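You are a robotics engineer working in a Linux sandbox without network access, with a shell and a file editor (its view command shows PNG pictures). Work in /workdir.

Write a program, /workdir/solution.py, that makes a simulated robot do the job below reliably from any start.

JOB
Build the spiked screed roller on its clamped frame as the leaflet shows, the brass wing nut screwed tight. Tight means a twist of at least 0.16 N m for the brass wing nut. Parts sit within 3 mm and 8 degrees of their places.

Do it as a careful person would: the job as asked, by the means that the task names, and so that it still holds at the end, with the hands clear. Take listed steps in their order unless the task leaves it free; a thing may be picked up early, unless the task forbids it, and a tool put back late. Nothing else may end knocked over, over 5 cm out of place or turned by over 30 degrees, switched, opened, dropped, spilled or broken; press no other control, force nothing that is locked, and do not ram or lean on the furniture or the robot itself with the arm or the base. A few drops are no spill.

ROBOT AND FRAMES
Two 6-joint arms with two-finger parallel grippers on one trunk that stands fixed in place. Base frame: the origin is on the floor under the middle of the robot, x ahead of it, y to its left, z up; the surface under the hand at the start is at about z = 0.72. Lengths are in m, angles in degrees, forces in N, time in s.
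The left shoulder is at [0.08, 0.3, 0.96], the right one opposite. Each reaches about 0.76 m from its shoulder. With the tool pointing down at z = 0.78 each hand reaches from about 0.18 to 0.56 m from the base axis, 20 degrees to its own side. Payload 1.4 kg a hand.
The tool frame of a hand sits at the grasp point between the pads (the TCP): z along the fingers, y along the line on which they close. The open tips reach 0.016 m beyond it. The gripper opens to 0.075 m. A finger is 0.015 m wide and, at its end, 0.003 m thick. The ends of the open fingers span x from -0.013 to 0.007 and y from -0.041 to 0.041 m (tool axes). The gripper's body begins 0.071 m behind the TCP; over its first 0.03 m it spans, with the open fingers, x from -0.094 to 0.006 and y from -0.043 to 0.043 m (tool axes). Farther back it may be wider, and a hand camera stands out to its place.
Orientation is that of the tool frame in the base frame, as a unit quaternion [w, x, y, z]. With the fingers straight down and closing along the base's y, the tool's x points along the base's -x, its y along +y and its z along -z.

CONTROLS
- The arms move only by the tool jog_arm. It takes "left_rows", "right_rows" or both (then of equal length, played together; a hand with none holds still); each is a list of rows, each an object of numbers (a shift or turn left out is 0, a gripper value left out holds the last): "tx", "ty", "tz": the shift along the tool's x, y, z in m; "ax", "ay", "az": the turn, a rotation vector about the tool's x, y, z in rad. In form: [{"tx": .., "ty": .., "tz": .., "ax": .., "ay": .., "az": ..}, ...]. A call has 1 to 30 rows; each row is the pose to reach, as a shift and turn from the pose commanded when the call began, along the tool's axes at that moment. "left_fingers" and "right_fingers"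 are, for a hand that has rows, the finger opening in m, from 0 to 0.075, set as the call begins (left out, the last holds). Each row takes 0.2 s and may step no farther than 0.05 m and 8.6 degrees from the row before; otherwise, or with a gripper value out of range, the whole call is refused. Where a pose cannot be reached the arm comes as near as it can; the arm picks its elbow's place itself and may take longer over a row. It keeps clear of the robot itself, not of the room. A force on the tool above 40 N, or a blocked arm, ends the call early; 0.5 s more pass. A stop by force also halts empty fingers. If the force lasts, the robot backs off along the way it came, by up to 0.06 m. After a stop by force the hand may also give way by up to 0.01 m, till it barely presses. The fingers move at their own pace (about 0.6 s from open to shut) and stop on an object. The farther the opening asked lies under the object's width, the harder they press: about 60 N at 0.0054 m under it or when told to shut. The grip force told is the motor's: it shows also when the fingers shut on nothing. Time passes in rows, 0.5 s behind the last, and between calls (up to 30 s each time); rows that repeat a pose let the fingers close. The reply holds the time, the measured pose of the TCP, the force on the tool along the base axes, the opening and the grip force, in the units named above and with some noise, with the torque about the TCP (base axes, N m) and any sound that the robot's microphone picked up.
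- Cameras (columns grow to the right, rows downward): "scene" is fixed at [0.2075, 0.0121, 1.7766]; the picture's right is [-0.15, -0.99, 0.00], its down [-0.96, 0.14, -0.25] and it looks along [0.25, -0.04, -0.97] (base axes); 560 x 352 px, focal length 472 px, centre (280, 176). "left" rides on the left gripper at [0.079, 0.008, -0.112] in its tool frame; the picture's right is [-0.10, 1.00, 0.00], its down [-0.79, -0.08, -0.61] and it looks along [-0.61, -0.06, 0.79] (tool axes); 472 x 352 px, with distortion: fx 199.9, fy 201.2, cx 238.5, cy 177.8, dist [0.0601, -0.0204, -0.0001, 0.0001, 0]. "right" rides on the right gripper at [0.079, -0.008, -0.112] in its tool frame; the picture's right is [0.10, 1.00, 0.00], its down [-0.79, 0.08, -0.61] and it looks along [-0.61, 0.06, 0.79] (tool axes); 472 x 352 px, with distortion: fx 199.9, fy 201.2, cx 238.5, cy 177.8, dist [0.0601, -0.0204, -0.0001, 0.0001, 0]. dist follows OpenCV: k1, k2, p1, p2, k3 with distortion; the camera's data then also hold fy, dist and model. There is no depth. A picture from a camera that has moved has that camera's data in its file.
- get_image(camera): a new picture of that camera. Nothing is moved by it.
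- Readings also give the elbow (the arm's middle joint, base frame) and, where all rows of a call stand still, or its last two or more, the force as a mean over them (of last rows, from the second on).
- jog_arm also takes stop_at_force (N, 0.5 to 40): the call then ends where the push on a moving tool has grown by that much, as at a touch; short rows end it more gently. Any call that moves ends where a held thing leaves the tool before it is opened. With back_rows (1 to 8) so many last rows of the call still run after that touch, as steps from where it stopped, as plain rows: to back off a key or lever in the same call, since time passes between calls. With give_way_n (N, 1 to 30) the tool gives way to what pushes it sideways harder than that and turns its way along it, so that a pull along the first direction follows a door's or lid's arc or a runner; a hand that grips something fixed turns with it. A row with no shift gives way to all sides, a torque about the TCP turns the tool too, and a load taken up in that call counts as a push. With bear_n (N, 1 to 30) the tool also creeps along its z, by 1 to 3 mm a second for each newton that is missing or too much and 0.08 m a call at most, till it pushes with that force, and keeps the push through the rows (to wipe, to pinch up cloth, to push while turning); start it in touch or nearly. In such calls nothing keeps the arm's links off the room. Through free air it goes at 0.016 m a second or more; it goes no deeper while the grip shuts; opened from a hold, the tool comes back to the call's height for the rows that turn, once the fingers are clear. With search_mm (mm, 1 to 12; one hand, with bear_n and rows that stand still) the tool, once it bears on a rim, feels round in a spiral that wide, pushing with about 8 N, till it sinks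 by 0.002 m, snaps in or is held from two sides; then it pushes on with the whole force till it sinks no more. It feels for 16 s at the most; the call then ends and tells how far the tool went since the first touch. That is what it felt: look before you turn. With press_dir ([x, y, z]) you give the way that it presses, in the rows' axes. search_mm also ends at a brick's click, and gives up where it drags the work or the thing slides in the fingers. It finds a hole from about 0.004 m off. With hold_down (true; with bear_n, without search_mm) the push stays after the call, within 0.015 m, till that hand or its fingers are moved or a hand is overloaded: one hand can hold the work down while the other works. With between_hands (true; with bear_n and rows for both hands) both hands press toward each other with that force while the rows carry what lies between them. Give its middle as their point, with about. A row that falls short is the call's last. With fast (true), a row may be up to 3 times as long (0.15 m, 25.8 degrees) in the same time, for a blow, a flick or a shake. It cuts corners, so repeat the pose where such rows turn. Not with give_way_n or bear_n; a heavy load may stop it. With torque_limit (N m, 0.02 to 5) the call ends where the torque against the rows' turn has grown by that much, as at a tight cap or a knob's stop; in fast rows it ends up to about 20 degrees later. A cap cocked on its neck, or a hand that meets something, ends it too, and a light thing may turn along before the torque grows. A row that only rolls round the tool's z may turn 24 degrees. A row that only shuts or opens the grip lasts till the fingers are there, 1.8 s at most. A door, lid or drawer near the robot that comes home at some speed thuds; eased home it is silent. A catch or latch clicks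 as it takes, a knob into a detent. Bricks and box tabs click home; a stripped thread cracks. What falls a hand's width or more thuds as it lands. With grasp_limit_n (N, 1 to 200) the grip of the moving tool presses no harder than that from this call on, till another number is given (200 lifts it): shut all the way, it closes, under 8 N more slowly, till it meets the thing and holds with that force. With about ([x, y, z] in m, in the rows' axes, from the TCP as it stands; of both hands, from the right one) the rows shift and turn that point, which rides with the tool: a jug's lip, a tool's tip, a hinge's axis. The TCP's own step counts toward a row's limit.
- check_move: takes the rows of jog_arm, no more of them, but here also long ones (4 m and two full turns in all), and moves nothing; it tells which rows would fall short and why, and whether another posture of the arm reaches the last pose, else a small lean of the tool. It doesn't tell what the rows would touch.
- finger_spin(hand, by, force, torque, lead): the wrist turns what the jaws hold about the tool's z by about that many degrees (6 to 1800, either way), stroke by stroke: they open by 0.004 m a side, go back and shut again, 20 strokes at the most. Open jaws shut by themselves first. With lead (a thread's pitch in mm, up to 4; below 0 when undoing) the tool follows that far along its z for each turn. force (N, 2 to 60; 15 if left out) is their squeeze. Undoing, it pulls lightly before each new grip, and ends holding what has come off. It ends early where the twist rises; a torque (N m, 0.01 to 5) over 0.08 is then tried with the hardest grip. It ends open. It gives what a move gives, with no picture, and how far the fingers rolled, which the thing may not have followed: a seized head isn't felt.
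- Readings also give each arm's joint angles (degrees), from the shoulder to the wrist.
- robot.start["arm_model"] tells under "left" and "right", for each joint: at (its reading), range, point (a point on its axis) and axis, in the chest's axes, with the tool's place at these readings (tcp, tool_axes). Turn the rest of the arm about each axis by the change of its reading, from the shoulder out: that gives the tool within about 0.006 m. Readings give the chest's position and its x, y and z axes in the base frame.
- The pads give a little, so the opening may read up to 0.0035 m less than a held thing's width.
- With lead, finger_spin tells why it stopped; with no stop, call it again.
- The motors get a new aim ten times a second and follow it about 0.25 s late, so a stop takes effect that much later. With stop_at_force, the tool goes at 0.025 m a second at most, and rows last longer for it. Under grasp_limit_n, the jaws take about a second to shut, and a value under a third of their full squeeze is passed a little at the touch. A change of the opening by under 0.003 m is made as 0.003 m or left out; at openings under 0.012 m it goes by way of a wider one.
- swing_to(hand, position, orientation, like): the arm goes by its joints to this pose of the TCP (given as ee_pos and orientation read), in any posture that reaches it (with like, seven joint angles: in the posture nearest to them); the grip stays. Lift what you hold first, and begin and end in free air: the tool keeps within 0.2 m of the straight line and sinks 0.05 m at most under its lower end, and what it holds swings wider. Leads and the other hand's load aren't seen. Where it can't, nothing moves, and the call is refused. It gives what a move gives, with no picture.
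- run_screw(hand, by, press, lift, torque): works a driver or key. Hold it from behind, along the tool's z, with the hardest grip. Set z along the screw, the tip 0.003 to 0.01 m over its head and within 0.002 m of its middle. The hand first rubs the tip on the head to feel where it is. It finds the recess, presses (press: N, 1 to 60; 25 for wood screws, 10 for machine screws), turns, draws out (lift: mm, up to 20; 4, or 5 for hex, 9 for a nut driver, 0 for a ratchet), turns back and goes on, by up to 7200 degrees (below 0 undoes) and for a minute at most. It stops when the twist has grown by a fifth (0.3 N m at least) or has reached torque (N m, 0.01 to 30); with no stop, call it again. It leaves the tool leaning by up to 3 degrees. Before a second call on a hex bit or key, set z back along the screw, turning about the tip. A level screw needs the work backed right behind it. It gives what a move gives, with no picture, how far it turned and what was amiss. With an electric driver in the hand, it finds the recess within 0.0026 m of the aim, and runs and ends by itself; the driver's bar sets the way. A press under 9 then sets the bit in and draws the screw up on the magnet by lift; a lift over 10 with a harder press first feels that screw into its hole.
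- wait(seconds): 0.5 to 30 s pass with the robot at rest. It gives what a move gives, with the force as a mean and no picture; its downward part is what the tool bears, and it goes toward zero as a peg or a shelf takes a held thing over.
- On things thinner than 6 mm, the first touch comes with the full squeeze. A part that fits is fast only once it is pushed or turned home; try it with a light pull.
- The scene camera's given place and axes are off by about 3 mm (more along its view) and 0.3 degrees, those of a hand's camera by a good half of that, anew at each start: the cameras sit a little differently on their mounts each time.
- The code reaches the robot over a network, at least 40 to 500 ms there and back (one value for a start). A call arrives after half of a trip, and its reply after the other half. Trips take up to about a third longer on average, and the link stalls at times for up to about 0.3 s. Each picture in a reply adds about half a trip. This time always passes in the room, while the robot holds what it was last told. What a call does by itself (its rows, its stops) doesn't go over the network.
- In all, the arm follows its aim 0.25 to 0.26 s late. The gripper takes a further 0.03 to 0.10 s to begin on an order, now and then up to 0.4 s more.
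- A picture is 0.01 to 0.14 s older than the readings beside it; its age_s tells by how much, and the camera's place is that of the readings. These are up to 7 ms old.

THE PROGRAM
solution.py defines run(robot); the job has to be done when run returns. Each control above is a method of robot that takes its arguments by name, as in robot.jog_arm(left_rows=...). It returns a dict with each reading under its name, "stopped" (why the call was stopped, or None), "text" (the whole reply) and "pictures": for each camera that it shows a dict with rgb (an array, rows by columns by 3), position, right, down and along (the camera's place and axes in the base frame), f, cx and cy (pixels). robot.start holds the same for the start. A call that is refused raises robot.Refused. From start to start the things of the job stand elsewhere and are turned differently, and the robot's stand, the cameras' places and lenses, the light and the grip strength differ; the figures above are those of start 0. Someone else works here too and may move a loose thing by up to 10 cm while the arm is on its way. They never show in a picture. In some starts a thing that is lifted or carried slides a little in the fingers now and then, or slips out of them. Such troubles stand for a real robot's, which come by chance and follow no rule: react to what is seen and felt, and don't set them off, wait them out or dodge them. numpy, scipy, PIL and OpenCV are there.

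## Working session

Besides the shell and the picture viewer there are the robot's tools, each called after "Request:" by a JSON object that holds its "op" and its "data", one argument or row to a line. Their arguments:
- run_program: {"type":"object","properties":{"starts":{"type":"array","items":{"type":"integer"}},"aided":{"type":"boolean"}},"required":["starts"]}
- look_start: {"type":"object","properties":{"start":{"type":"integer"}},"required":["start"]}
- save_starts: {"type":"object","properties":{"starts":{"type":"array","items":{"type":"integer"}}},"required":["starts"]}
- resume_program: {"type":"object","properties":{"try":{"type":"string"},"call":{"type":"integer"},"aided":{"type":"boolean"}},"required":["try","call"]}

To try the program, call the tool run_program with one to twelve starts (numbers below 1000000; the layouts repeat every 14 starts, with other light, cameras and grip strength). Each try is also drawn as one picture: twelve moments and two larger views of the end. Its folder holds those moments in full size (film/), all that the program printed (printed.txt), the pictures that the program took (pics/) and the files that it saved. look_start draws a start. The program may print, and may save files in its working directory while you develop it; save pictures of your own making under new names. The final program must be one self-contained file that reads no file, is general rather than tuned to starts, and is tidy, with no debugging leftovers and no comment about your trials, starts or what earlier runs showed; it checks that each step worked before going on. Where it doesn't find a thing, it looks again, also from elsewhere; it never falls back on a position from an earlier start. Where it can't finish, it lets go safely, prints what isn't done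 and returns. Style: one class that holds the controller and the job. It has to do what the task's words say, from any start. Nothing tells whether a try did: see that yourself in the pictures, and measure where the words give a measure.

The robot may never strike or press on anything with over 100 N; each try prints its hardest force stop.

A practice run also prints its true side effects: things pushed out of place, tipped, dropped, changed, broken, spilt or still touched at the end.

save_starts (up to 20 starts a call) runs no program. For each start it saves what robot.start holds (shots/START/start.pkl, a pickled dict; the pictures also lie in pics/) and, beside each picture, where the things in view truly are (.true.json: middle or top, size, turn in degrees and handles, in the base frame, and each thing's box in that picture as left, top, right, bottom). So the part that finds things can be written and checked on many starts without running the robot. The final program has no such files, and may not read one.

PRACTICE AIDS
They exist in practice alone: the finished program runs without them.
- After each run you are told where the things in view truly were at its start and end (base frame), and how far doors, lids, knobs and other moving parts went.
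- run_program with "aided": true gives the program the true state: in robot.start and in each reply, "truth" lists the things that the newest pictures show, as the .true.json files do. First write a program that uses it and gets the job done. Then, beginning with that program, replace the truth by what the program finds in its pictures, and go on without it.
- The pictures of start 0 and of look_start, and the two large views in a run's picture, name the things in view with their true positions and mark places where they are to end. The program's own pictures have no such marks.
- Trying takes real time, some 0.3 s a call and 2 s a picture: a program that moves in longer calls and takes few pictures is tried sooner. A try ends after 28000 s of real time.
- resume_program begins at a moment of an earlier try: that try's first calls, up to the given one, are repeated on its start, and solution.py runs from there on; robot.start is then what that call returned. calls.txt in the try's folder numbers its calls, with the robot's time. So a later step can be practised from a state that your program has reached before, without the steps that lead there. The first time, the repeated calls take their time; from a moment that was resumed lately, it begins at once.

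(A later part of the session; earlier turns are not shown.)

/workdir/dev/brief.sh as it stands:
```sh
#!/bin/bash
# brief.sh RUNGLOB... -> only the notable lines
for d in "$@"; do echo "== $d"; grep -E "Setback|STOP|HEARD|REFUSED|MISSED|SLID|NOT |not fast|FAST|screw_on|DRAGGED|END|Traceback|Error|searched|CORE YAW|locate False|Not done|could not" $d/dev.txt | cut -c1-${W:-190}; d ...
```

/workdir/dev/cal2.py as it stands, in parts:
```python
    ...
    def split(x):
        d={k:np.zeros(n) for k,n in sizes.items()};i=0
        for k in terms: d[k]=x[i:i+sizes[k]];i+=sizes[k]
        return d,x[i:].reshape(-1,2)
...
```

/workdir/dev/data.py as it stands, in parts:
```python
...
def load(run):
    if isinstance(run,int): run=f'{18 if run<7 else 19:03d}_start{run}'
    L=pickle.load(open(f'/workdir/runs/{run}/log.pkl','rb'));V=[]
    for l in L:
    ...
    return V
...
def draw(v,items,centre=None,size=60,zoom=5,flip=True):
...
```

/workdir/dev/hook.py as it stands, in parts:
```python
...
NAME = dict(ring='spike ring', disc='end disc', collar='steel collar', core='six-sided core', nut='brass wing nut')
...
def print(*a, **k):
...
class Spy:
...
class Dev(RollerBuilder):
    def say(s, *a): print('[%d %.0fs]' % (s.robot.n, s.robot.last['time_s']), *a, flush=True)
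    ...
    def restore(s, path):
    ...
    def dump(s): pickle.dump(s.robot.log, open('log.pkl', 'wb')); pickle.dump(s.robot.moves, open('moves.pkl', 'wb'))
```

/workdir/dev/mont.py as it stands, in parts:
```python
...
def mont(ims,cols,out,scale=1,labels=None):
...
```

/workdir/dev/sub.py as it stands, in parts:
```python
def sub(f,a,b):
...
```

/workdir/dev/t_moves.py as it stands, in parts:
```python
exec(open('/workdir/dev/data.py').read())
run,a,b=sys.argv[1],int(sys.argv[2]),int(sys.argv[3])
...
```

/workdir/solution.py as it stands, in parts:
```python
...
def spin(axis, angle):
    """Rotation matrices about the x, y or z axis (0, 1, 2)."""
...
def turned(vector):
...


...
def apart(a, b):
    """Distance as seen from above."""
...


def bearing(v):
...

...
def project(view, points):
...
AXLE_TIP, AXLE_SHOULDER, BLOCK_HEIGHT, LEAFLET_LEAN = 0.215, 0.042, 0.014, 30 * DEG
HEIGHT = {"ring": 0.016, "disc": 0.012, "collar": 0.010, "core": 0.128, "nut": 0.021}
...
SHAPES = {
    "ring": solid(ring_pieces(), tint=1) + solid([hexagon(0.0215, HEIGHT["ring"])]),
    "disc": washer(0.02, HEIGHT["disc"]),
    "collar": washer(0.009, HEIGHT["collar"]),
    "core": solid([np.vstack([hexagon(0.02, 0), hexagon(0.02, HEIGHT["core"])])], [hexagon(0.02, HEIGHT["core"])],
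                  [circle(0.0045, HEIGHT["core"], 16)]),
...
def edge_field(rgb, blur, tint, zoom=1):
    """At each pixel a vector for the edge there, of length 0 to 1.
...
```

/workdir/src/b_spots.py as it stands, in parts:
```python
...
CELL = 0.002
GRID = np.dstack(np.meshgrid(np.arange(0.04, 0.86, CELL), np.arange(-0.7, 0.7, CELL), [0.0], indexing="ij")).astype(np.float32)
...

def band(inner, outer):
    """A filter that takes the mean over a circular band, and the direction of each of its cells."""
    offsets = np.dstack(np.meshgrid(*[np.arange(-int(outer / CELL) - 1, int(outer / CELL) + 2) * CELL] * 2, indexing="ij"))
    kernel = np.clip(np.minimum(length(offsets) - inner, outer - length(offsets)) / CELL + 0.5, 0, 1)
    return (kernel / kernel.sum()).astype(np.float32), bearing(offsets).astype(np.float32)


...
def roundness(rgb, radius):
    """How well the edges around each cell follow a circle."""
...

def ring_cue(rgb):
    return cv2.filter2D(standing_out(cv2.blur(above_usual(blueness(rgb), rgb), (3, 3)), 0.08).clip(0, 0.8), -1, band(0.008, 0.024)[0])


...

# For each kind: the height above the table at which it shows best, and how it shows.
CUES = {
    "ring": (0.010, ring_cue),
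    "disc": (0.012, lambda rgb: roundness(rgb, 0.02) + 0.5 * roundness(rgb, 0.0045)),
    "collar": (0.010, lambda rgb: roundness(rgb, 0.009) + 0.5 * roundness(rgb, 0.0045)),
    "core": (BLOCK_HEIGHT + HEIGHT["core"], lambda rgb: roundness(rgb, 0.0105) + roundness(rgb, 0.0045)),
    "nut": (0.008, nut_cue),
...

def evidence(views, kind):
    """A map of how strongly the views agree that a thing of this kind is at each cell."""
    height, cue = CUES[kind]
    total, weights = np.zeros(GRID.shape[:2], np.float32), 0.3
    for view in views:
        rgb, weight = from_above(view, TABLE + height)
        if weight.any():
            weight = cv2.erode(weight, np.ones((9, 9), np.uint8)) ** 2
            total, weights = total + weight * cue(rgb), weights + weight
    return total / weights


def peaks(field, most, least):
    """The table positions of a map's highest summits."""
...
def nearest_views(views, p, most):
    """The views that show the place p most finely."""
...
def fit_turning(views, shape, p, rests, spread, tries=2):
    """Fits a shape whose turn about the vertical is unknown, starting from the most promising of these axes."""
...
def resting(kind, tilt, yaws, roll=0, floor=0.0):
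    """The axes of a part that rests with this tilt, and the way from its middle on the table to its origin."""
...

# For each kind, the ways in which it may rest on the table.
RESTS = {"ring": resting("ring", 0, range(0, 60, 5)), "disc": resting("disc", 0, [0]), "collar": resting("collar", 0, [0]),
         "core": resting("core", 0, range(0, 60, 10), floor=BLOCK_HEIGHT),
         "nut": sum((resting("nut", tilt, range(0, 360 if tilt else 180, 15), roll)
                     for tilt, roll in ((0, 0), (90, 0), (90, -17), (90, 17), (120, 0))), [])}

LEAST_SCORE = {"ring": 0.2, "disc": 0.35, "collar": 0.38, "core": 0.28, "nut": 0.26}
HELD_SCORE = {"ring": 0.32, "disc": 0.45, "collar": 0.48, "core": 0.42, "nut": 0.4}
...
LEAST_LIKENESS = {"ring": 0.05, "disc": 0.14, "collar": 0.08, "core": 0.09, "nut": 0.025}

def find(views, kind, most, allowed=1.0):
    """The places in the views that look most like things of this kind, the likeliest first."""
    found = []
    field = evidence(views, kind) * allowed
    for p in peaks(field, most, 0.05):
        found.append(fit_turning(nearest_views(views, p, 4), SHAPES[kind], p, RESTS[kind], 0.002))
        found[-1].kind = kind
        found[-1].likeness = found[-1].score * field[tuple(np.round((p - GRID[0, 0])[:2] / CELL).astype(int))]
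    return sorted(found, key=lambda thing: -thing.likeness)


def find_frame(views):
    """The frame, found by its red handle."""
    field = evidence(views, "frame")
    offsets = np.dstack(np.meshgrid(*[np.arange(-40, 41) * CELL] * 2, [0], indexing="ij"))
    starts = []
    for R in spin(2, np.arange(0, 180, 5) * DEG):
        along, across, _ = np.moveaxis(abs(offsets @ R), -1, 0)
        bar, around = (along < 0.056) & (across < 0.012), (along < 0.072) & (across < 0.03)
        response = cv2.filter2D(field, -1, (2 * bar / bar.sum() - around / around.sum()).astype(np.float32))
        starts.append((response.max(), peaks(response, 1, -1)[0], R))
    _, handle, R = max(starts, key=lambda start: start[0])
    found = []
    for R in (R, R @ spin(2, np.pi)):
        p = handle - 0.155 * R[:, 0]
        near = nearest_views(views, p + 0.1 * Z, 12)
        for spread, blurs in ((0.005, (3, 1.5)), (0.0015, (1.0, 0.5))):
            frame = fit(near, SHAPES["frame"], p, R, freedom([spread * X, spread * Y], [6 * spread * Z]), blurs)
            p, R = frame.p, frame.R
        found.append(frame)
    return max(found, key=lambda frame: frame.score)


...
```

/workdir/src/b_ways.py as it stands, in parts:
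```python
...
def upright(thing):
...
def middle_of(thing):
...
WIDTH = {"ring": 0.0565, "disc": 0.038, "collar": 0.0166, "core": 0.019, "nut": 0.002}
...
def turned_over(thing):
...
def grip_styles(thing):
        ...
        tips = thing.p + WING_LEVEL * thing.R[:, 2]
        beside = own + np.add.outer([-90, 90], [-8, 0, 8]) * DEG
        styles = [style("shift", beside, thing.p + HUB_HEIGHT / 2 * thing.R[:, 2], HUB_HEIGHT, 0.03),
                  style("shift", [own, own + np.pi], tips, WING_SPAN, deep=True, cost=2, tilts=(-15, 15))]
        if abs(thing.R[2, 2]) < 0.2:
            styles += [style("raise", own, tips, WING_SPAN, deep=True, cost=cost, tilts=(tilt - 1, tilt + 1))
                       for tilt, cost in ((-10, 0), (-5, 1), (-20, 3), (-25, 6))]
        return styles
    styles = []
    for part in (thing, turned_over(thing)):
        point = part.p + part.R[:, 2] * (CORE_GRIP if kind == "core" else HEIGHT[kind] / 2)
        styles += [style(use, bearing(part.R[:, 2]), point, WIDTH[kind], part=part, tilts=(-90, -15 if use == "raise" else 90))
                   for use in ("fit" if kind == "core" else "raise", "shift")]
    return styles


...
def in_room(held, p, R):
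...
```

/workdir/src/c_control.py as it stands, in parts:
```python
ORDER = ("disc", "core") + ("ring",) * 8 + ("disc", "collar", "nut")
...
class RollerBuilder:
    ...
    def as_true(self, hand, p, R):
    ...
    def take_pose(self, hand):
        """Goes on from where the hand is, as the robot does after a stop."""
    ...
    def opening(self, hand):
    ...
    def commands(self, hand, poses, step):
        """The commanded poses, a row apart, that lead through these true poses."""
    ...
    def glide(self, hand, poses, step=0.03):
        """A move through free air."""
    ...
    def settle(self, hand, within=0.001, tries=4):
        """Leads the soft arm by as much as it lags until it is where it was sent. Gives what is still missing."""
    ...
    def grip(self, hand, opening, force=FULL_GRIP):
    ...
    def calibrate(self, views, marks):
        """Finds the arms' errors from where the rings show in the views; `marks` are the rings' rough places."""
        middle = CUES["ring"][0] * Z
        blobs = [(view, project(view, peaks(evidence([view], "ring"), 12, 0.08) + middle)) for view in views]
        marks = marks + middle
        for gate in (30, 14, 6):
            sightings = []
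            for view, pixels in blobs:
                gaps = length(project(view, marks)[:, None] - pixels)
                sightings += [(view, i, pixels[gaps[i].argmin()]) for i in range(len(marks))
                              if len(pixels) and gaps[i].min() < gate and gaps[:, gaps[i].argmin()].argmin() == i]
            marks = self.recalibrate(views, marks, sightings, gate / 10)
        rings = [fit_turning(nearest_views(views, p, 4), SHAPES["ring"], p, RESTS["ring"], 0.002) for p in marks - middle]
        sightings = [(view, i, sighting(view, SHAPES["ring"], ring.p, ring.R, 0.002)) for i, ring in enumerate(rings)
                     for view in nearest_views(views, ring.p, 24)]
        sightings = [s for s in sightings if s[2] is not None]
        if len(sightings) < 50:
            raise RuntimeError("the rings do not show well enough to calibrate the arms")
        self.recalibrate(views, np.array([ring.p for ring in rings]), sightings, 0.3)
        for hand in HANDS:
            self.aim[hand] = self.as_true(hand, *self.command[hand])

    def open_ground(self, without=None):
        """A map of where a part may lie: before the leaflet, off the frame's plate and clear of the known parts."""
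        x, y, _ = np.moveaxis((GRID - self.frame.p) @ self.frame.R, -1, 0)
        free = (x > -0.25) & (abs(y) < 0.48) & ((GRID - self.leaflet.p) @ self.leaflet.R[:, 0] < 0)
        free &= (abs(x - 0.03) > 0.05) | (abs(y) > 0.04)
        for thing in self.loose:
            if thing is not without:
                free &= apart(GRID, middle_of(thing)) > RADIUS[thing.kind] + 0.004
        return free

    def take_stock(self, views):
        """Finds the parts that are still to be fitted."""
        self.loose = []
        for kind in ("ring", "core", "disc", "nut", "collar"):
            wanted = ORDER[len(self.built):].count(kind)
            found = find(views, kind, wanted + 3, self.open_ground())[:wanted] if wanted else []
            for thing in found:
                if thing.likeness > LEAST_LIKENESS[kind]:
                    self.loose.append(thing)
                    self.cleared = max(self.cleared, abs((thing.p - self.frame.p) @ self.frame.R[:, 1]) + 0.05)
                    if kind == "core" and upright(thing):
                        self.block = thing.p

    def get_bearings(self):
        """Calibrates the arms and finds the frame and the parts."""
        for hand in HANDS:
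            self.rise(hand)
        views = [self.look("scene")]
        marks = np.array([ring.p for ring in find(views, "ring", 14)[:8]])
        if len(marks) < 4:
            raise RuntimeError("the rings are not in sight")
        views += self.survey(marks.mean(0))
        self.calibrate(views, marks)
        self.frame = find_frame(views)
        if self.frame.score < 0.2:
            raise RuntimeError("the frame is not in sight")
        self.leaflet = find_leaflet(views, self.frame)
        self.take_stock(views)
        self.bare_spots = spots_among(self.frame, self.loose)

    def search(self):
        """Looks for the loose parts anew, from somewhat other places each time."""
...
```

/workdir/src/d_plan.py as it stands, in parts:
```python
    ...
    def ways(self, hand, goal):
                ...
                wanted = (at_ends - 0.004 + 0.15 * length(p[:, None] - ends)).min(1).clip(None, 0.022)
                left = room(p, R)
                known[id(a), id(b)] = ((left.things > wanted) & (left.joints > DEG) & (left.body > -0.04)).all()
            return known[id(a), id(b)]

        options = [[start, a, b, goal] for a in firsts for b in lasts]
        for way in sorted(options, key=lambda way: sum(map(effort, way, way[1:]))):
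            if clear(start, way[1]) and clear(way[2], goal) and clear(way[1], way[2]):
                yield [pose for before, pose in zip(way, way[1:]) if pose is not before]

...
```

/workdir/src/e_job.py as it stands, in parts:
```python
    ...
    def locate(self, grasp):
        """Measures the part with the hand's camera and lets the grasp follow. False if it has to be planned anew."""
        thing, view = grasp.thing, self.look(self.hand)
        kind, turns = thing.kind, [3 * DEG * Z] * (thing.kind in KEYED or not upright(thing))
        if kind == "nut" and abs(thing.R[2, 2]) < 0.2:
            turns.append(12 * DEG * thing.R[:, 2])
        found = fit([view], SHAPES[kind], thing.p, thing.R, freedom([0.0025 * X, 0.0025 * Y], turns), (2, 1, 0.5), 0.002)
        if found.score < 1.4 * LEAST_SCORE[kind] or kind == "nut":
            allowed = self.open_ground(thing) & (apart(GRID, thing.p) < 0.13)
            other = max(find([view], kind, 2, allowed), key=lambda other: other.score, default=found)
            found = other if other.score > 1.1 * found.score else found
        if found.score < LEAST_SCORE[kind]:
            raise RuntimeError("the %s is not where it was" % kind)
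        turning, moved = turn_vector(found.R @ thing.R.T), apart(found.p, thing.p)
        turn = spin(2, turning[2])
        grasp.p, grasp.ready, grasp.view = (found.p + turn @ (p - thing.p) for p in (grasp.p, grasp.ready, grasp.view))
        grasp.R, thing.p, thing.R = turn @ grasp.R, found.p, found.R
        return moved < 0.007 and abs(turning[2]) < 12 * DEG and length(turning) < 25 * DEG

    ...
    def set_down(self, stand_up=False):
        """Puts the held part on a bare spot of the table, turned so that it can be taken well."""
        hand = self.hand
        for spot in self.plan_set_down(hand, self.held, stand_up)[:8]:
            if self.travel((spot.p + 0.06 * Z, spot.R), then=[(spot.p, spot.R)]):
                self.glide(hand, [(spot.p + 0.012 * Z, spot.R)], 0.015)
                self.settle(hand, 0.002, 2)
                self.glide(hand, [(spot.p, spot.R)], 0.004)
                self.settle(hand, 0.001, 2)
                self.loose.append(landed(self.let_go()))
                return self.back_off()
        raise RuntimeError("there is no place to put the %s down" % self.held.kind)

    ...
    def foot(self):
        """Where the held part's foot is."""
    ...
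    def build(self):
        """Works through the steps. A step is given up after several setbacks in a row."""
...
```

```bash
cd /workdir; tail -28 runs/051_start26/dev.txt | cut -c1-200; sed -n '/checkpoint 12/,/screw_on/p' runs/051_start14/dev.txt | cut -c1-200
```

```text
  File "solution.py", line 1748, in step
    self.add(ORDER[len(self.built)])
    ~~~~~~~~^^^^^^^^^^^^^^^^^^^^^^^^
  File "solution.py", line 1861, in add
    RollerBuilder.add(s, kind); s.checkpoint()
    ~~~~~~~~~~~~~~~~~^^^^^^^^^
  File "solution.py", line 1736, in add
    self.fetch(kind)
    ~~~~~~~~~~^^^^^^
  File "solution.py", line 1427, in fetch
    grasp = self.approach(things)
  File "solution.py", line 1832, in approach
    g = RollerBuilder.approach(s, things); s.say('approach', g.thing.kind, g.hand, g.use, 'yaw %.0f tilt %.0f cost %.1f' % (tool_yaw(g.R) / DEG, tool_tilt(g.R) / DEG, g.cost), g.thing.p * 1000); retur
  File "solution.py", line 1307, in approach
    self.use(grasp.hand)
    ~~~~~~~~^^^^^^^^^^^^
  File "solution.py", line 987, in use
    if self.hand not in (None, hand) and not self.travel(PARKED[self.hand]):
                                             ~~~~~~~~~~~^^^^^^^^^^^^^^^^^^^
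  File "solution.py", line 978, in travel
    p, R = self.commands(self.hand, way + list(then), 0.03)
           ~~~~~~~~~~~~~^^^^^^^^^^^^^^^^^^^^^^^^^^^^^^^^^^^
  File "solution.py", line 904, in commands
    return np.concatenate([leg[0] for leg in legs]), np.concatenate([leg[1] for leg in legs])
           ~~~~~~~~~~~~~~^^^^^^^^^^^^^^^^^^^^^^^^^^
ValueError: need at least one array to concatenate

END built 11 tight False cpu 82
[538 799s] checkpoint 12 cpu 97
[541 805s] approach nut right shift yaw 35 tilt -20 cost 14.0 [ 424.2 -368.4  728. ]
[542 805s] locate True score 0.52/0.52 moved [-0.9  0.8  0. ] vs truth [-5.2  3.9  0. ] tilt 90/90 dyaw -0
[551 816s] picked close look 0.51 [-0.1 -0.   0. ] widths [0.0129] lead [-0.6 -1.5 -2.7]
[558 828s] set down nut [ 361.9 -295.5  728. ] lying
[561 834s] approach nut right raise yaw 0 tilt -10 cost 0.6 [ 361.9 -295.5  728. ]
[562 834s] locate False score 0.40/0.51 moved [ 4.7 -2.3  4.2] vs truth [-6.4  0.4 -0.1] tilt 120/120 dyaw 1
[565 839s] approach nut right shift yaw 77 tilt -10 cost 12.6 [ 366.6 -297.8  732.2]
[566 839s] locate True score 0.47/0.47 moved [0.5 0.3 0. ] vs truth [-0.6  6.6 -0.1] tilt 120/120 dyaw 1
[574 850s] picked close look 0.47 [-1.3 -0.3  0. ] widths [0.0095] lead [-0.9 -0.9 -1. ]
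[583 864s] set down nut [318.  -87.8 728. ] lying
[586 869s] approach nut right raise yaw 64 tilt -10 cost 0.6 [318.  -87.8 728. ]
[587 869s] locate False score 0.15/0.54 moved [-1.2 17.5 -0. ] vs truth [-2.3  4.5 -0. ] tilt 90/90 dyaw 1
[589 872s] approach nut right raise yaw 73 tilt -10 cost 0.2 [301.8 -81.1 728. ]
[590 872s] locate True score 0.53/0.54 moved [-0.  0.  0.] vs truth [-1.6  4.7 -0. ] tilt 90/90 dyaw -0
[600 885s] picked close look 0.56 [-1.  -0.4  0. ] widths [0.0377] lead [ 0.4 -2.4 -1.6]
[601 885s] held ['0.60'] change [-0.   0.8  0.2] [ 0.1 -0.  -0. ] vs truth [-1.1  5.3  1.2] tilt 90/91 dyaw 0
  STOP 605 jog_arm stopped in row 4 (right hand): the held thing left the tool; the commanded pose is now the measured one
Setback: a move was stopped: stopped in row 4 (right hand): the held thing left the tool; the commanded pose is now the measured one
[605 895s] checkpoint 12 cpu 108
  CHECK 609 right hand would fall short: row 2, 3, 4, 5, 6, 7, 8, 9, 10, 11, 12, 13, 14, 15, 16, 17 (row 2: the arm would meet the robot's body; short by 0.01 m and 1.0 degrees; another posture of the
  CHECK 610 right hand would fall short: row 2, 3, 4, 5, 6, 7, 8, 9, 10, 11, 12, 13, 14, 15, 16, 17, 18, 19 (row 2: the arm would meet the robot's body; short by 0.007 m and 1.0 degrees; another postu
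[693 987s] searched [('nut', [328.0, -120.0], '0.19')]
[696 995s] approach nut right shift yaw 51 tilt 20 cost 13.6 [ 327.9 -119.9  732.2]
[697 995s] locate True score 0.58/0.58 moved [-0.8  2.6  0. ] vs truth [-3.3  5.5 -0.1] tilt 120/120 dyaw 0
[704 1005s] picked close look 0.56 [ 0.  -0.   0.2] widths [0.0099] lead [-0.2  0.5 -1.5]
[711 1017s] set down nut [ 300.6 -232.8  728. ] lying
[714 1023s] approach nut right raise yaw 72 tilt -10 cost 0.7 [ 300.6 -232.8  728. ]
[715 1023s] locate False score 0.31/0.52 moved [ 4.8  8.7 -0. ] vs truth [-1.   6.3 -0. ] tilt 90/90 dyaw -0
[717 1026s] approach nut right raise yaw 32 tilt -10 cost 0.4 [ 293.8 -225.6  728. ]
[718 1026s] locate True score 0.52/0.52 moved [-0.3 -0.3  0. ] vs truth [-5.2  3.6 -0. ] tilt 90/90 dyaw -1
[726 1037s] picked close look 0.57 [0.1 0.7 0. ] widths [0.0377] lead [-0.7 -0.6 -1.6]
[727 1037s] held ['0.58'] change [-0.   1.9 -1.5] [-0.8 -0.   0. ] vs truth [-3.8  3.7 -1.1] tilt 90/90 dyaw -3
  STOP 732 jog_arm stopped in row 4 (right hand): the held thing left the tool; the commanded pose is now the measured one
Setback: a move was stopped: stopped in row 4 (right hand): the held thing left the tool; the commanded pose is now the measured one
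[732 1049s] checkpoint 12 cpu 118
[742 1067s] set down nut [ 372.  -180.9  720. ] upright
[744 1070s] approach nut right fit yaw -9 tilt 30 cost 1.8 [ 372.  -180.9  720. ]
[745 1070s] locate False score 0.25/0.60 moved [-4.3  5.8  8. ] vs truth [-2.   0.4 -2. ] tilt 90/0 dyaw -3
[748 1075s] approach nut right raise yaw -4 tilt -5 cost 1.4 [ 368.6 -174.5  728. ]
[749 1075s] locate False score 0.14/0.57 moved [ 8.1 -0.6 -8. ] vs truth [-4.4  0.   0.5] tilt 0/0 dyaw -1
[752 1082s] approach nut right fit yaw 88 tilt 35 cost 2.0 [ 376.6 -175.7  720. ]
[753 1082s] locate True score 0.57/0.57 moved [0.6 1.6 0. ] vs truth [0.8 6.  0.5] tilt 0/0 dyaw 0
[760 1091s] picked close look 0.58 [-0.   0.9  0.7] widths [0.0024] lead [-2.9 -2.2 -4.9]
[764 1095s] held [] change [0. 0. 0.] [0. 0. 0.] vs truth [-0.9  2.6 -1.3] tilt 0/0 dyaw -0
[788 1130s] rake 0.1,0.5,-2.1 | 2.0,-5.6,-2.0 | 2.7,-0.3,-2.9 | 1.8,-3.3,-3.1 | 2.8,0.0,-3.2 | 2.0,-2.6,-3.2 | 2.5,0.2,-3.2 | 2.1,-2.4,-3.3 | 2.5,0.5,-3.2 | 1.6,-3.2,-3.3 | 2.4,0.5,-3.3 | 1.8,-2.7,-3.
[791 1138s] screw_on True raked to [-0.5  0.6 -3.9] then [ 2.6 -3.2 -3.5] [958.2, 957.3, 959.0, 958.1] off 19 tilt 34 axle 0.31 at 0.6
```

```bash
cd /workdir; cat > /tmp/v.py <<'E'
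exec(open('/workdir/dev/data.py').read())
ims=[]
for run in ('051_start14','051_start23','051_start24','051_start25','051_start27','050_start8','049_start7'):
  for v in load(run):
    if v.tag=='fetch' and v.held:
        t=in_room(Record(**v.held),*v.tool)
        im=draw(v,[],t.p+.01*t.R[:,2],80,4);cv2.putText(im,'%s %d'%(run,v.n),(3,14),0,.5,(0,0,255));ims.append(im)
mont(ims,4,'v/a.png')
E
python /tmp/v.py; python dev/t_moves.py 051_start14 591 606;  python dev/t_moves.py 051_start14 719 742; sed -n '599,607p;725,735p' runs/051_start14/calls.txt
```

```text
591 r yaw 72 (cmd 72) tilt -10 [ -60.6  136.9 -172.8] cmd [ -64.1  135.4 -175.2] F [ 0.4 -0.2  0.6] Mz -0.02
592 r yaw 72 (cmd 72) tilt -10 [ -65.3  136.6 -174. ] cmd [ -67.2  133.8 -173.1] F [ 1.8 -0.6 -0.6] Mz 0.0
593 r yaw 72 (cmd 72) tilt -10 [ -66.7  134.9 -172.5] cmd [ -66.6  132.5 -170. ] F [ 0.7  0.9 -1.6] Mz -0.02
595 r yaw 72 (cmd 72) tilt -10 [ -65.5  132.8 -193. ] cmd [ -67.6  132.  -195. ] F [-0.   0.7  0. ] Mz -0.02
596 r yaw 72 (cmd 72) tilt -10 [ -65.1  133.9 -195.2] cmd [ -67.3  133.5 -196.8] F [-0.5  0.4  0.8] Mz -0.02
597 r yaw 72 (cmd 72) tilt -10 [ -64.7  133.2 -198. ] cmd [ -66.5  133.9 -202.4] F [-0.2  0.3  2. ] Mz -0.05
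599 r yaw 72 (cmd 72) tilt -10 [ -66.8  133.8 -196.5] cmd [ -67.3  133.6 -193.8] F [ 1.2 -0.4 -0.5] Mz 0.0
600 r yaw 72 (cmd 72) tilt -10 [ -37.8  132.6 -119. ] cmd [ -35.9  134.1 -116.8] F [-0.5 -0.3 -1.4] Mz 0.05
603 r yaw -7 (cmd -7) tilt 50 [-111.2  -93.2 -132.9] cmd [-110.6  -94.1 -134.4] F [ 0.6 -1.4 -2.7] Mz 0.08
604 r yaw -7 (cmd -7) tilt 50 [-109.9  -93.3 -181.5] cmd [-110.2  -94.5 -182.4] F [0.9 0.3 1.4] Mz 0.0
719 r yaw 31 (cmd 31) tilt -10 [-212.4  -69.2 -169.2] cmd [-213.8  -69.3 -171. ] F [ 0.8 -0.6  1. ] Mz -0.02
720 r yaw 31 (cmd 31) tilt -10 [-214.9  -67.6 -170.5] cmd [-216.1  -68.9 -171.7] F [-0.2 -0.3  2.2] Mz 0.02
722 r yaw 31 (cmd 31) tilt -10 [-215.2  -69.  -195.2] cmd [-215.9  -68.6 -196.7] F [-0.3  0.3  1.7] Mz -0.01
723 r yaw 31 (cmd 31) tilt -10 [-214.4  -67.9 -198. ] cmd [-214.8  -68.2 -201.6] F [-1.2  0.3  3.4] Mz -0.01
725 r yaw 31 (cmd 31) tilt -10 [-217.9  -68.9 -196.3] cmd [-215.8  -69.1 -193.7] F [ 1.4 -0.  -1.9] Mz -0.01
726 r yaw 31 (cmd 31) tilt -10 [-187.6  -70.  -118.5] cmd [-185.9  -69.8 -116.7] F [ 2.5 -0.3 -1.8] Mz -0.02
729 r yaw -19 (cmd -19) tilt 50 [ -84.3 -137.2 -132.8] cmd [ -83.8 -136.6 -133.2] F [ 0.4 -0.7  0.6] Mz 0.01
730 r yaw -19 (cmd -19) tilt 50 [ -84.1 -138.3 -180.5] cmd [ -83.6 -136.8 -181.2] F [-0.7 -0.   2. ] Mz -0.02
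731 r yaw -19 (cmd -19) tilt 50 [ -83.4 -136.2 -179.9] cmd [ -82.7 -135.  -180.5] F [-0.1 -1.5 -0.3] Mz -0.01
734 r yaw -19 (cmd -19) tilt 50 [ -83.7 -137.1 -137.1] cmd [ -82.7 -134.8 -135. ] F [ 1.1 -0.1 -3.4] Mz -0.03
736 r yaw 67 (cmd 67) tilt 50 [-153.6   21.  -129.4] cmd [-155.4   21.7 -131.6] F [ 1.1 -0.1 -1.1] Mz -0.04
737 r yaw 66 (cmd 67) tilt 50 [-152.4   19.3 -176.9] cmd [-155.4   21.3 -179.6] F [-0.3  0.3  1.9] Mz -0.02
738 r yaw 67 (cmd 67) tilt 50 [-154.6   24.3 -179.6] cmd [-157.7   24.2 -181.8] F [ 0.3  0.5 -0.8] Mz -0.06
739 r yaw 67 (cmd 67) tilt 50 [-154.7   24.5 -191.7] cmd [-157.7   24.  -193.8] F [ 0.5 -0.3  0.6] Mz -0.03
740 r yaw 67 (cmd 67) tilt 50 [-155.7   22.  -191.5] cmd [-158.2   22.3 -193.8] F [ 0.4  1.1 -0.5] Mz -0.04
742 r yaw 67 (cmd 67) tilt 50 [-156.8   24.3 -136.9] cmd [-158.2   22.4 -137.1] F [ 2.1 -1.4 -2.2] Mz -0.06
599 882.6 s jog_arm
600 884.8 s jog_arm
601 885.0 s get_image
602 888.3 s check_move
603 891.8 s jog_arm
604 893.4 s jog_arm
605 895.4 s jog_arm
606 896.6 s jog_arm
607 898.1 s jog_arm
725 1035.0 s jog_arm
726 1037.1 s jog_arm
727 1037.4 s get_image
728 1040.9 s check_move
729 1043.9 s jog_arm
730 1045.5 s jog_arm
731 1046.4 s jog_arm
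732 1049.0 s jog_arm
733 1050.2 s jog_arm
734 1051.8 s jog_arm
735 1055.3 s check_move
```

View /workdir/v/a.png

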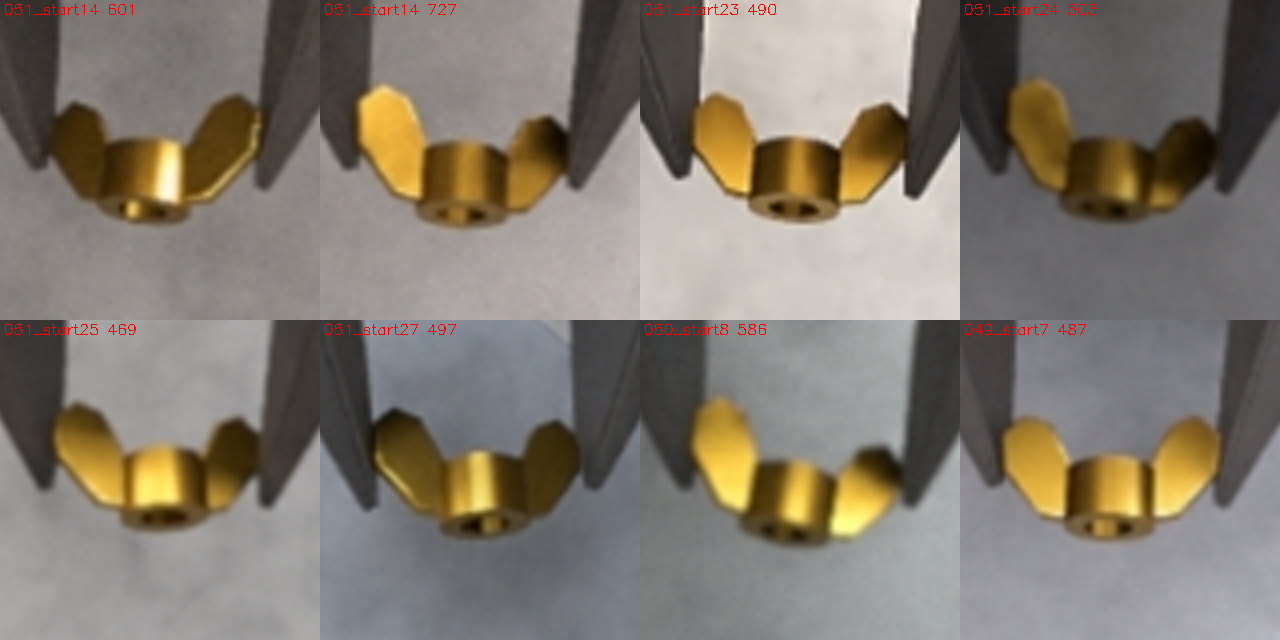

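```bash
cd /workdir; python - <<'E'
import re,glob
import numpy as np
for f in sorted(glob.glob('/workdir/runs/04[37]_*/dev.txt')+glob.glob('/workdir/runs/051_*/dev.txt')):
    out=[]
    for l in open(f):
        m=re.search(r'approach (\w+)',l)
        if m: kind=m.group(1)
        m=re.search(r"(held|SLID) \[.*change \[([^]]*)\] \[([^]]*)\] vs truth \[([^]]*)\] tilt (\d+)/(\d+)",l)
        if m:
            c=np.array(m.group(2).split(),float);t=np.array(m.group(4).split(),float)
            if abs(c).max()>2.4 or abs(int(m.group(5))-int(m.group(6)))>2 or abs(t[2])>2: out.append(kind+' '+l.strip()[:130])
    print(f[14:26],len(out));print('\n'.join('    '+o for o in out)) if out else 0
E
sed -n '/checkpoint 10/,/checkpoint 12/p' runs/051_start24/dev.txt | cut -c1-170
```

```text
043_start1/d 1
    ring [273 482s] held ['0.57'] change [ 0.  -0.3  2.9] [0.  0.  0.4] vs truth [ 6.8 -1.1  0.4] tilt 0/1 dyaw 0
043_start2/d 4
    ring [382 572s] held ['0.46'] change [-0.   2.6  1.9] [ 0.  -0.  -0.3] vs truth [ 0.6  1.9 -0.3] tilt 0/1 dyaw 1
    nut [492 729s] held [] change [0. 0. 0.] [0. 0. 0.] vs truth [ 2.3 -0.1 -3.4] tilt 0/1 dyaw -1
    nut [503 755s] held [] change [0. 0. 0.] [0. 0. 0.] vs truth [ 1.5 -1.8 -3.7] tilt 0/1 dyaw -1
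    nut [514 780s] held [] change [0. 0. 0.] [0. 0. 0.] vs truth [ 1.1 -1.7 -3.5] tilt 1/1 dyaw -1
043_start3/d 2
    nut [578 927s] SLID ['0.33', '0.40'] change [-1.5  0.8 -2.8] [-1.6 -2.9 -0. ] vs truth [ 1.2  1.4 -1.2] tilt 88/90 dyaw 3
    nut [608 972s] held [] change [0. 0. 0.] [0. 0. 0.] vs truth [-2.6  2.1 -2.1] tilt 0/1 dyaw 0
043_start4/d 0
047_start5/d 0
047_start6/d 1
    nut [513 827s] held ['0.60'] change [ 0.  -0.7  1.5] [ 0.7  0.  -0. ] vs truth [0.4 0.6 2.8] tilt 90/91 dyaw -1
047_start7/d 0
047_start8/d 1
    disc [101 125s] SLID ['0.49', '0.73'] change [ 4.4  0.2 -5. ] [ 0.  13.1  0. ] vs truth [ 6.8 -2.1 -6.3] tilt 13/0
051_start14/ 3
    core [141 193s] held ['0.50'] change [-0.   2.5  0.6] [-0.   0.  -0.7] vs truth [-2.5  1.6 -0.1] tilt 1/0 dyaw 0
    ring [360 531s] held ['0.39'] change [0.  0.3 1.2] [-0.  -0.   0.8] vs truth [-0.6 -4.2 -0.8] tilt 0/3 dyaw -0
    collar [526 776s] held ['0.55'] change [0.  1.5 2.8] [-0.  0. -0.] vs truth [-4.8  3.1  1.3] tilt 0/0
051_start23/ 1
    ring [242 326s] held ['0.56'] change [-0.  -0.6  3.3] [ 0.  -0.  -1.2] vs truth [3.7 0.7 1.1] tilt 0/1 dyaw -2
051_start24/ 2
    ring [343 500s] held ['0.53'] change [-0.   1.1  3.5] [ 0.  -0.  -1.2] vs truth [ 1.4 -2.5  2. ] tilt 0/1 dyaw -2
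    ring [373 539s] held ['0.54'] change [0.  1.4 2.7] [ 0.   0.  -0.2] vs truth [1.5 0.1 2.5] tilt 0/0 dyaw 0
051_start25/ 3
    core [130 174s] held ['0.38', '0.44'] change [ 0.   2.5 -0.3] [-0.   0.  -0.3] vs truth [-0.3 -0.1 -2.2] tilt 1/1 dyaw -1
    nut [469 734s] SLID ['0.36', '0.46'] change [ 2.  -0.7 -1.4] [ 1.8 -7.9 -0.1] vs truth [ 0.  -0.2 -0.6] tilt 85/90 dyaw -11
    nut [496 776s] held [] change [0. 0. 0.] [0. 0. 0.] vs truth [ 1.  -0.7 -3.3] tilt 0/0 dyaw -1
051_start26/ 1
    ring [198 303s] held ['0.56'] change [ 0.  -0.1  3.1] [-0.   0.  -0.1] vs truth [ 7.3  4.5 -0.3] tilt 0/0 dyaw 0
051_start27/ 1
    nut [497 805s] held ['0.48'] change [ 0.  -1.2  2. ] [ 1.1 -0.   0. ] vs truth [-6.7  2.4  2.1] tilt 90/90 dyaw 2
[385 556s] checkpoint 10 cpu 82
[388 562s] approach disc left fit yaw -40 tilt 35 cost 0.6 [331.2 178.2 720. ]
[389 562s] locate True score 0.73/0.73 moved [1.9 1.3 0. ] vs truth [4.7 1.3 0. ] tilt 0/0
[398 572s] picked close look 0.77 [ 0.  -0.2  1.5] widths [0.0388] lead [-1.   0.4 -2.3]
[402 576s] held ['0.66'] change [0.  1.6 1.5] [ 0.  0. -0.] vs truth [ 4.9 -2.   0.8] tilt 0/0
[405 584s] sweep disc left [  1.9  -0.2 -11.8] yaw -40 off -3 tilt 35 axle 0.35 at -1.3
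[409 589s] slid on t3.0,4.2 t2.6,-2.7 to 0.9026 of 0.9020 in 4 calls
[414 594s] SEATED disc [('0.51', array([-0.5, -0.5,  2. ]))] [(0.893, 'ring'), (0.908, 'disc')]
[414 594s] checkpoint 11 cpu 83
[417 599s] approach collar left fit yaw -60 tilt 30 cost 0.7 [268.1 130.1 720. ]
[418 599s] locate True score 0.64/0.64 moved [2.8 1.5 0. ] vs truth [5.5 2.4 0. ] tilt 0/0
[425 607s] picked close look 0.53 [-0.  -1.2  0.2] widths [0.0158] lead [-1.8 -0.1 -0.6]
[429 611s] held ['0.66'] change [0.  1.3 0.7] [-0. -0. -0.] vs truth [ 6.1 -2.  -0.1] tilt 0/1
[433 621s] sweep collar left [ -8.9  -0.5 -14.1] yaw -40 off -3 tilt 30 axle 0.49 at -1.6
[435 623s] NOT ON t-12.9,12.0 t-16.5,-10.5 to 0.9146 of 0.9140 in 2 calls
[440 627s] held ['0.65'] change [0.  1.5 0.3] [-0. -0. -0.] vs truth [ 6.  -1.1  0.1] tilt 0/1
[444 636s] sweep collar left [ 2.3 -0.2 -8.4] yaw -40 off -3 tilt 30 axle 0.45 at -0.7
[449 647s] slid on *-18 t3.1,3.9 t3.2,-3.0 to 0.9190 of 0.9140 in 5 calls
[454 651s] NOT SEATED collar [('0.31', array([-0.2, -0.2, -5.1]))] [(0.908, 'disc'), (0.919, 'llar')]
[457 653s] SEATED collar [('0.44', array([-0.2, -1.1,  0.6]))] [(0.908, 'disc'), (0.919, 'llar')]
[457 653s] checkpoint 12 cpu 85
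```

```bash
cd /workdir; cat > /tmp/e.py <<'E'
import sys;sys.path.insert(0,'/workdir/dev')
from sub import sub
W,C,P,J,S='src/b_ways.py','src/c_control.py','src/d_plan.py','src/e_job.py','src/b_spots.py'
sub(S,'''def ring_cue(rgb):
''','''def round_cue(radius, weight):
    """The cue of a round face with a bore in it."""
    return lambda rgb: roundness(rgb, radius) + weight * roundness(rgb, 0.0045)


def oblong_cue(long, wide):
    """How well the edges around each cell follow an oblong of this size, whichever way it is turned."""
    offsets = cell_offsets(np.hypot(long, wide) / 2)

    def cue(rgb):
        field, best = edge_field(rgb, 0.6, 0), 0
        for yaw in np.linspace(0, np.pi, 8 + int(long / 0.008), endpoint=False):
            along, across, _ = np.moveaxis(abs(offsets @ spin(2, yaw)) - [long / 2, wide / 2, 0], -1, 0)
            kernel = (1 - abs(np.maximum(along, across)) / (1.5 * CELL)).clip(0) * np.sign(along - across)
            best = np.maximum(best, cv2.filter2D(field @ [-np.cos(2 * yaw), np.sin(2 * yaw)], -1, kernel / abs(kernel).sum()))
        return best

    return cue


def ring_cue(rgb):
''')
sub(S,'''def band(inner, outer):
    """A filter that takes the mean over a circular band, and the direction of each of its cells."""
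    offsets = np.dstack(np.meshgrid(*[np.arange(-int(outer / CELL) - 1, int(outer / CELL) + 2) * CELL] * 2, indexing="ij"))
''','''def cell_offsets(reach):
    """The places of the cells of a filter with this reach."""
    steps = np.arange(-int(reach / CELL) - 1, int(reach / CELL) + 2) * CELL
    return np.dstack(np.meshgrid(steps, steps, [0], indexing="ij"))


def band(inner, outer):
    """A filter that takes the mean over a circular band, and the direction of each of its cells."""
    offsets = cell_offsets(outer)
''')
sub(S,'''    offsets = np.dstack(np.meshgrid(*[np.arange(-40, 41) * CELL] * 2, [0], indexing="ij"))
''','''    offsets = cell_offsets(0.078)
''')
s=open(S).read()
a=s.index('# For each kind: the height above');b=s.index('def evidence')
s=s[:a]+s[b:]
a=s.index('# For each kind, the ways in which it may rest');b=s.index('LEAST_SCORE = ')
s=s[:a]+'''def guise(kind, height, cue, least, rests):
    """How a part shows: the height above the table at which its cue is clearest, and the least likeness that counts."""
    return Record(kind=kind, height=height, cue=cue, least=least, rests=rests)


NUT_RESTS = sum((resting("nut", tilt, range(0, 360 if tilt else 180, 15), roll)
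                 for tilt, roll in ((0, 0), (90, 0), (90, -17), (90, 17), (120, 0))), [])
USUAL = {
    "ring": guise("ring", 0.010, ring_cue, 0.05, resting("ring", 0, range(0, 60, 5))),
    "core": guise("core", BLOCK_HEIGHT + HEIGHT["core"], round_cue(0.0105, 1), 0.09,
                  resting("core", 0, range(0, 60, 10), floor=BLOCK_HEIGHT)),
    "disc": guise("disc", 0.012, round_cue(0.02, 0.5), 0.14, resting("disc", 0, [0])),
    "nut": guise("nut", 0.008, nut_cue, 0.025, NUT_RESTS),
    "collar": guise("collar", 0.010, round_cue(0.009, 0.5), 0.08, resting("collar", 0, [0])),
}
FALLEN = [
    guise("core", HEIGHT["core"], round_cue(0.0105, 1), 0.09, resting("core", 0, range(0, 60, 10))),
    guise("core", 0.010, oblong_cue(HEIGHT["core"], 0.023), 0.05, resting("core", 90, range(0, 360, 5))),
    guise("disc", 0.020, oblong_cue(0.04, 0.016), 0.05, resting("disc", 90, range(0, 360, 15))),
    guise("collar", 0.009, oblong_cue(0.018, 0.013), 0.05, resting("collar", 90, range(0, 360, 15))),
]
'''+s[b:]
a=s.index('LEAST_LIKENESS');b=s.index('\n',a)
s=s[:a]+s[b+1:]
open(S,'w').write(s)
sub(S,'''def evidence(views, kind):
    """A map of how strongly the views agree that a thing of this kind is at each cell."""
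    height, cue = CUES[kind]
''','''def evidence(views, height, cue):
    """A map of how strongly the views agree that the cue shows at this height over each cell."""
''')
sub(S,'''def find(views, kind, most, allowed=1.0):
    """The places in the views that look most like things of this kind, the likeliest first."""
    found = []
    field = evidence(views, kind) * allowed
    for p in peaks(field, most, 0.05):
        found.append(fit_turning(nearest_views(views, p, 4), SHAPES[kind], p, RESTS[kind], 0.002))
        found[-1].kind = kind
        found[-1].likeness = found[-1].score * field[tuple(np.round((p - GRID[0, 0])[:2] / CELL).astype(int))]
''','''def find(views, looks, most, allowed=1.0):
    """The places in the views that are most like parts in this guise, the likeliest first (from 1 on: like enough)."""
    found = []
    field = evidence(views, looks.height, looks.cue) * allowed
    for p in peaks(field, most, 0.05):
        thing = fit_turning(nearest_views(views, p, 4), SHAPES[looks.kind], p, looks.rests, 0.002)
        thing.kind = looks.kind
        thing.likeness = thing.score * field[tuple(np.round((p - GRID[0, 0])[:2] / CELL).astype(int))] / looks.least
        found.append(thing)
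''')
sub(S,'evidence(views, "frame")','evidence(views, 0.114, handle_cue)')
sub(C,'''        middle = CUES["ring"][0] * Z
        blobs = [(view, project(view, peaks(evidence([view], "ring"), 12, 0.08) + middle)) for view in views]
''','''        looks = USUAL["ring"]
        middle = looks.height * Z
        blobs = [(view, project(view, peaks(evidence([view], looks.height, looks.cue), 12, 0.08) + middle)) for view in views]
''')
sub(C,'RESTS["ring"]','looks.rests')
sub(C,'find(views, "ring", 14)','find(views, USUAL["ring"], 14)')
sub(J,'find([view], kind, 2, allowed)','find([view], USUAL[kind], 2, allowed)')
sub(C,'''    def open_ground(self, without=None):
        """A map of where a part may lie: before the leaflet, off the frame's plate and clear of the known parts."""
''','''    def open_ground(self, without=None, plate=False):
        """A map of where a part may lie: before the leaflet and clear of the known parts, the axle and maybe its plate."""
''')
sub(C,'''        free &= (abs(x - 0.03) > 0.05) | (abs(y) > 0.04)
''','''        free &= (np.hypot(x, y) > 0.02) & (plate | (abs(x - 0.03) > 0.05) | (abs(y) > 0.04))
''')
sub(C,'''        """Finds the parts that are still to be fitted."""
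        self.loose = []
        for kind in ("ring", "core", "disc", "nut", "collar"):
            wanted = ORDER[len(self.built):].count(kind)
            found = find(views, kind, wanted + 3, self.open_ground())[:wanted] if wanted else []
            for thing in found:
                if thing.likeness > LEAST_LIKENESS[kind]:
                    self.loose.append(thing)
                    self.cleared = max(self.cleared, abs((thing.p - self.frame.p) @ self.frame.R[:, 1]) + 0.05)
                    if kind == "core" and upright(thing):
                        self.block = thing.p
''','''        """Finds the parts that are still to be fitted. What is missing is sought again as it may lie after a fall."""
        self.loose = []
        for fallen, kind in itertools.product((False, True), USUAL):
            wanted = ORDER[len(self.built):].count(kind) - sum(thing.kind == kind for thing in self.loose)
            guises = [USUAL[kind]] + [looks for looks in FALLEN if fallen and looks.kind == kind] if wanted else []
            found = [thing for looks in guises for thing in find(views, looks, wanted + 3, self.open_ground(plate=fallen))]
            for thing in sorted(found, key=lambda thing: -thing.likeness)[:1 if fallen else wanted]:
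                if thing.likeness > 1:
                    self.loose.append(thing)
                    self.cleared = max(self.cleared, abs((thing.p - self.frame.p) @ self.frame.R[:, 1]) + 0.05)
                    if kind == "core" and not fallen:
                        self.block = thing.p
''')
sub(P,"yield [pose for before, pose in zip(way, way[1:]) if pose is not before]","yield [pose for before, pose in zip(way, way[1:]) if pose is not before] or [goal]")
sub(J,'''                self.glide(hand, [(spot.p, spot.R)], 0.004)
                self.settle(hand, 0.001, 2)
''','''                if self.follow(hand, [(spot.p, spot.R)], 0.004):
                    self.settle(hand, 0.001, 2)
''')
sub(W,'''    styles = []
    for part in (thing, turned_over(thing)):
''','''    styles, width = [], WIDTH[kind] + 0.002 * (kind == "core")
    for part in (thing, turned_over(thing)):
''')
sub(W,"bearing(part.R[:, 2]), point, WIDTH[kind], part=part","bearing(part.R[:, 2]), point, width, part=part")
E
python /tmp/e.py
cat > dev/tail5.py <<'E'
# drop test: every part is let go once somewhere on its way
class Dropper(Dev):
    dropped = ()
    def follow(s, hand, poses, step=0.03, **o):
        caller = sys._getframe(2).f_code.co_name
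        if s.held and caller == 'travel' and len(s.built) not in s.dropped and len(s.built) in DROPS and sys._getframe(3).f_code.co_name == 'line_up':
            s.dropped += (len(s.built),); rng = np.random.default_rng(int(s.frame.p[0] * 1e7) + len(s.built))
            p, R = s.commands(hand, poses, step); k = int(len(p) * rng.choice([0, .2, .5, .8]))
            if k: s.follow(hand, [s.as_true(hand, p[i], R[i]) for i in range(k)], step)
            w = s.opening(hand); s.say('DROP', s.held.kind, s.foot() * 1000); s.grip(hand, w + .004); s.grip(hand, 0); s.take_pose(hand); s.reading['stopped'] = 'dropped'
            return False
        return Dev.follow(s, hand, poses, step, **o)
    def search(s):
        Dev.search(s); kind = ORDER[len(s.built)]; T = {}
        for d in s.robot.log[-29:]:
            for t in d['truth'] or []:
                if t['name'].endswith(NAME[kind]) and (apart(t['centre'], s.frame.p) > .005): T[tuple(t['centre'])] = t['tilt']
        s.say('   truth', kind, T, 'found', [(middle_of(t) * 1000, upright(t), round(float(t.likeness), 1), round(float(t.score), 2)) for t in s.loose if t.kind == kind][-2:])
DROPS = (0, 1, 2, 7, 10, 11, 12)
def run(robot):
    b = Dropper(Spy(robot))
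    if 'STATE' in globals(): b.restore(STATE)
    try: b.build()
    except Exception: print(traceback.format_exc())
    b.dump(); print('END built', len(b.built), 'tight', b.tight, 'cpu %.0f' % time.process_time())
E
sed -i 's/|screw_on|/|screw_on|DROP|   truth|/' dev/brief.sh; cat src/*.py dev/hook.py dev/tail5.py > solution.py; python dev/t_stock.py 12 8
```

```text
12 ri 5.02 ri 4.76 ri 4.71 ri 4.53 ri 4.52 ri 4.50 ri 4.48 ri 4.33 co 2.76 di 2.84 di 2.30 nu 6.87 co 1.67 nutyaw 0
8 ri 3.99 ri 3.83 ri 3.82 ri 3.79 ri 3.78 ri 3.52 ri 3.48 ri 2.76 co 1.93 di 2.25 di 1.89 nu 4.35 co 4.09 nutyaw 3
```

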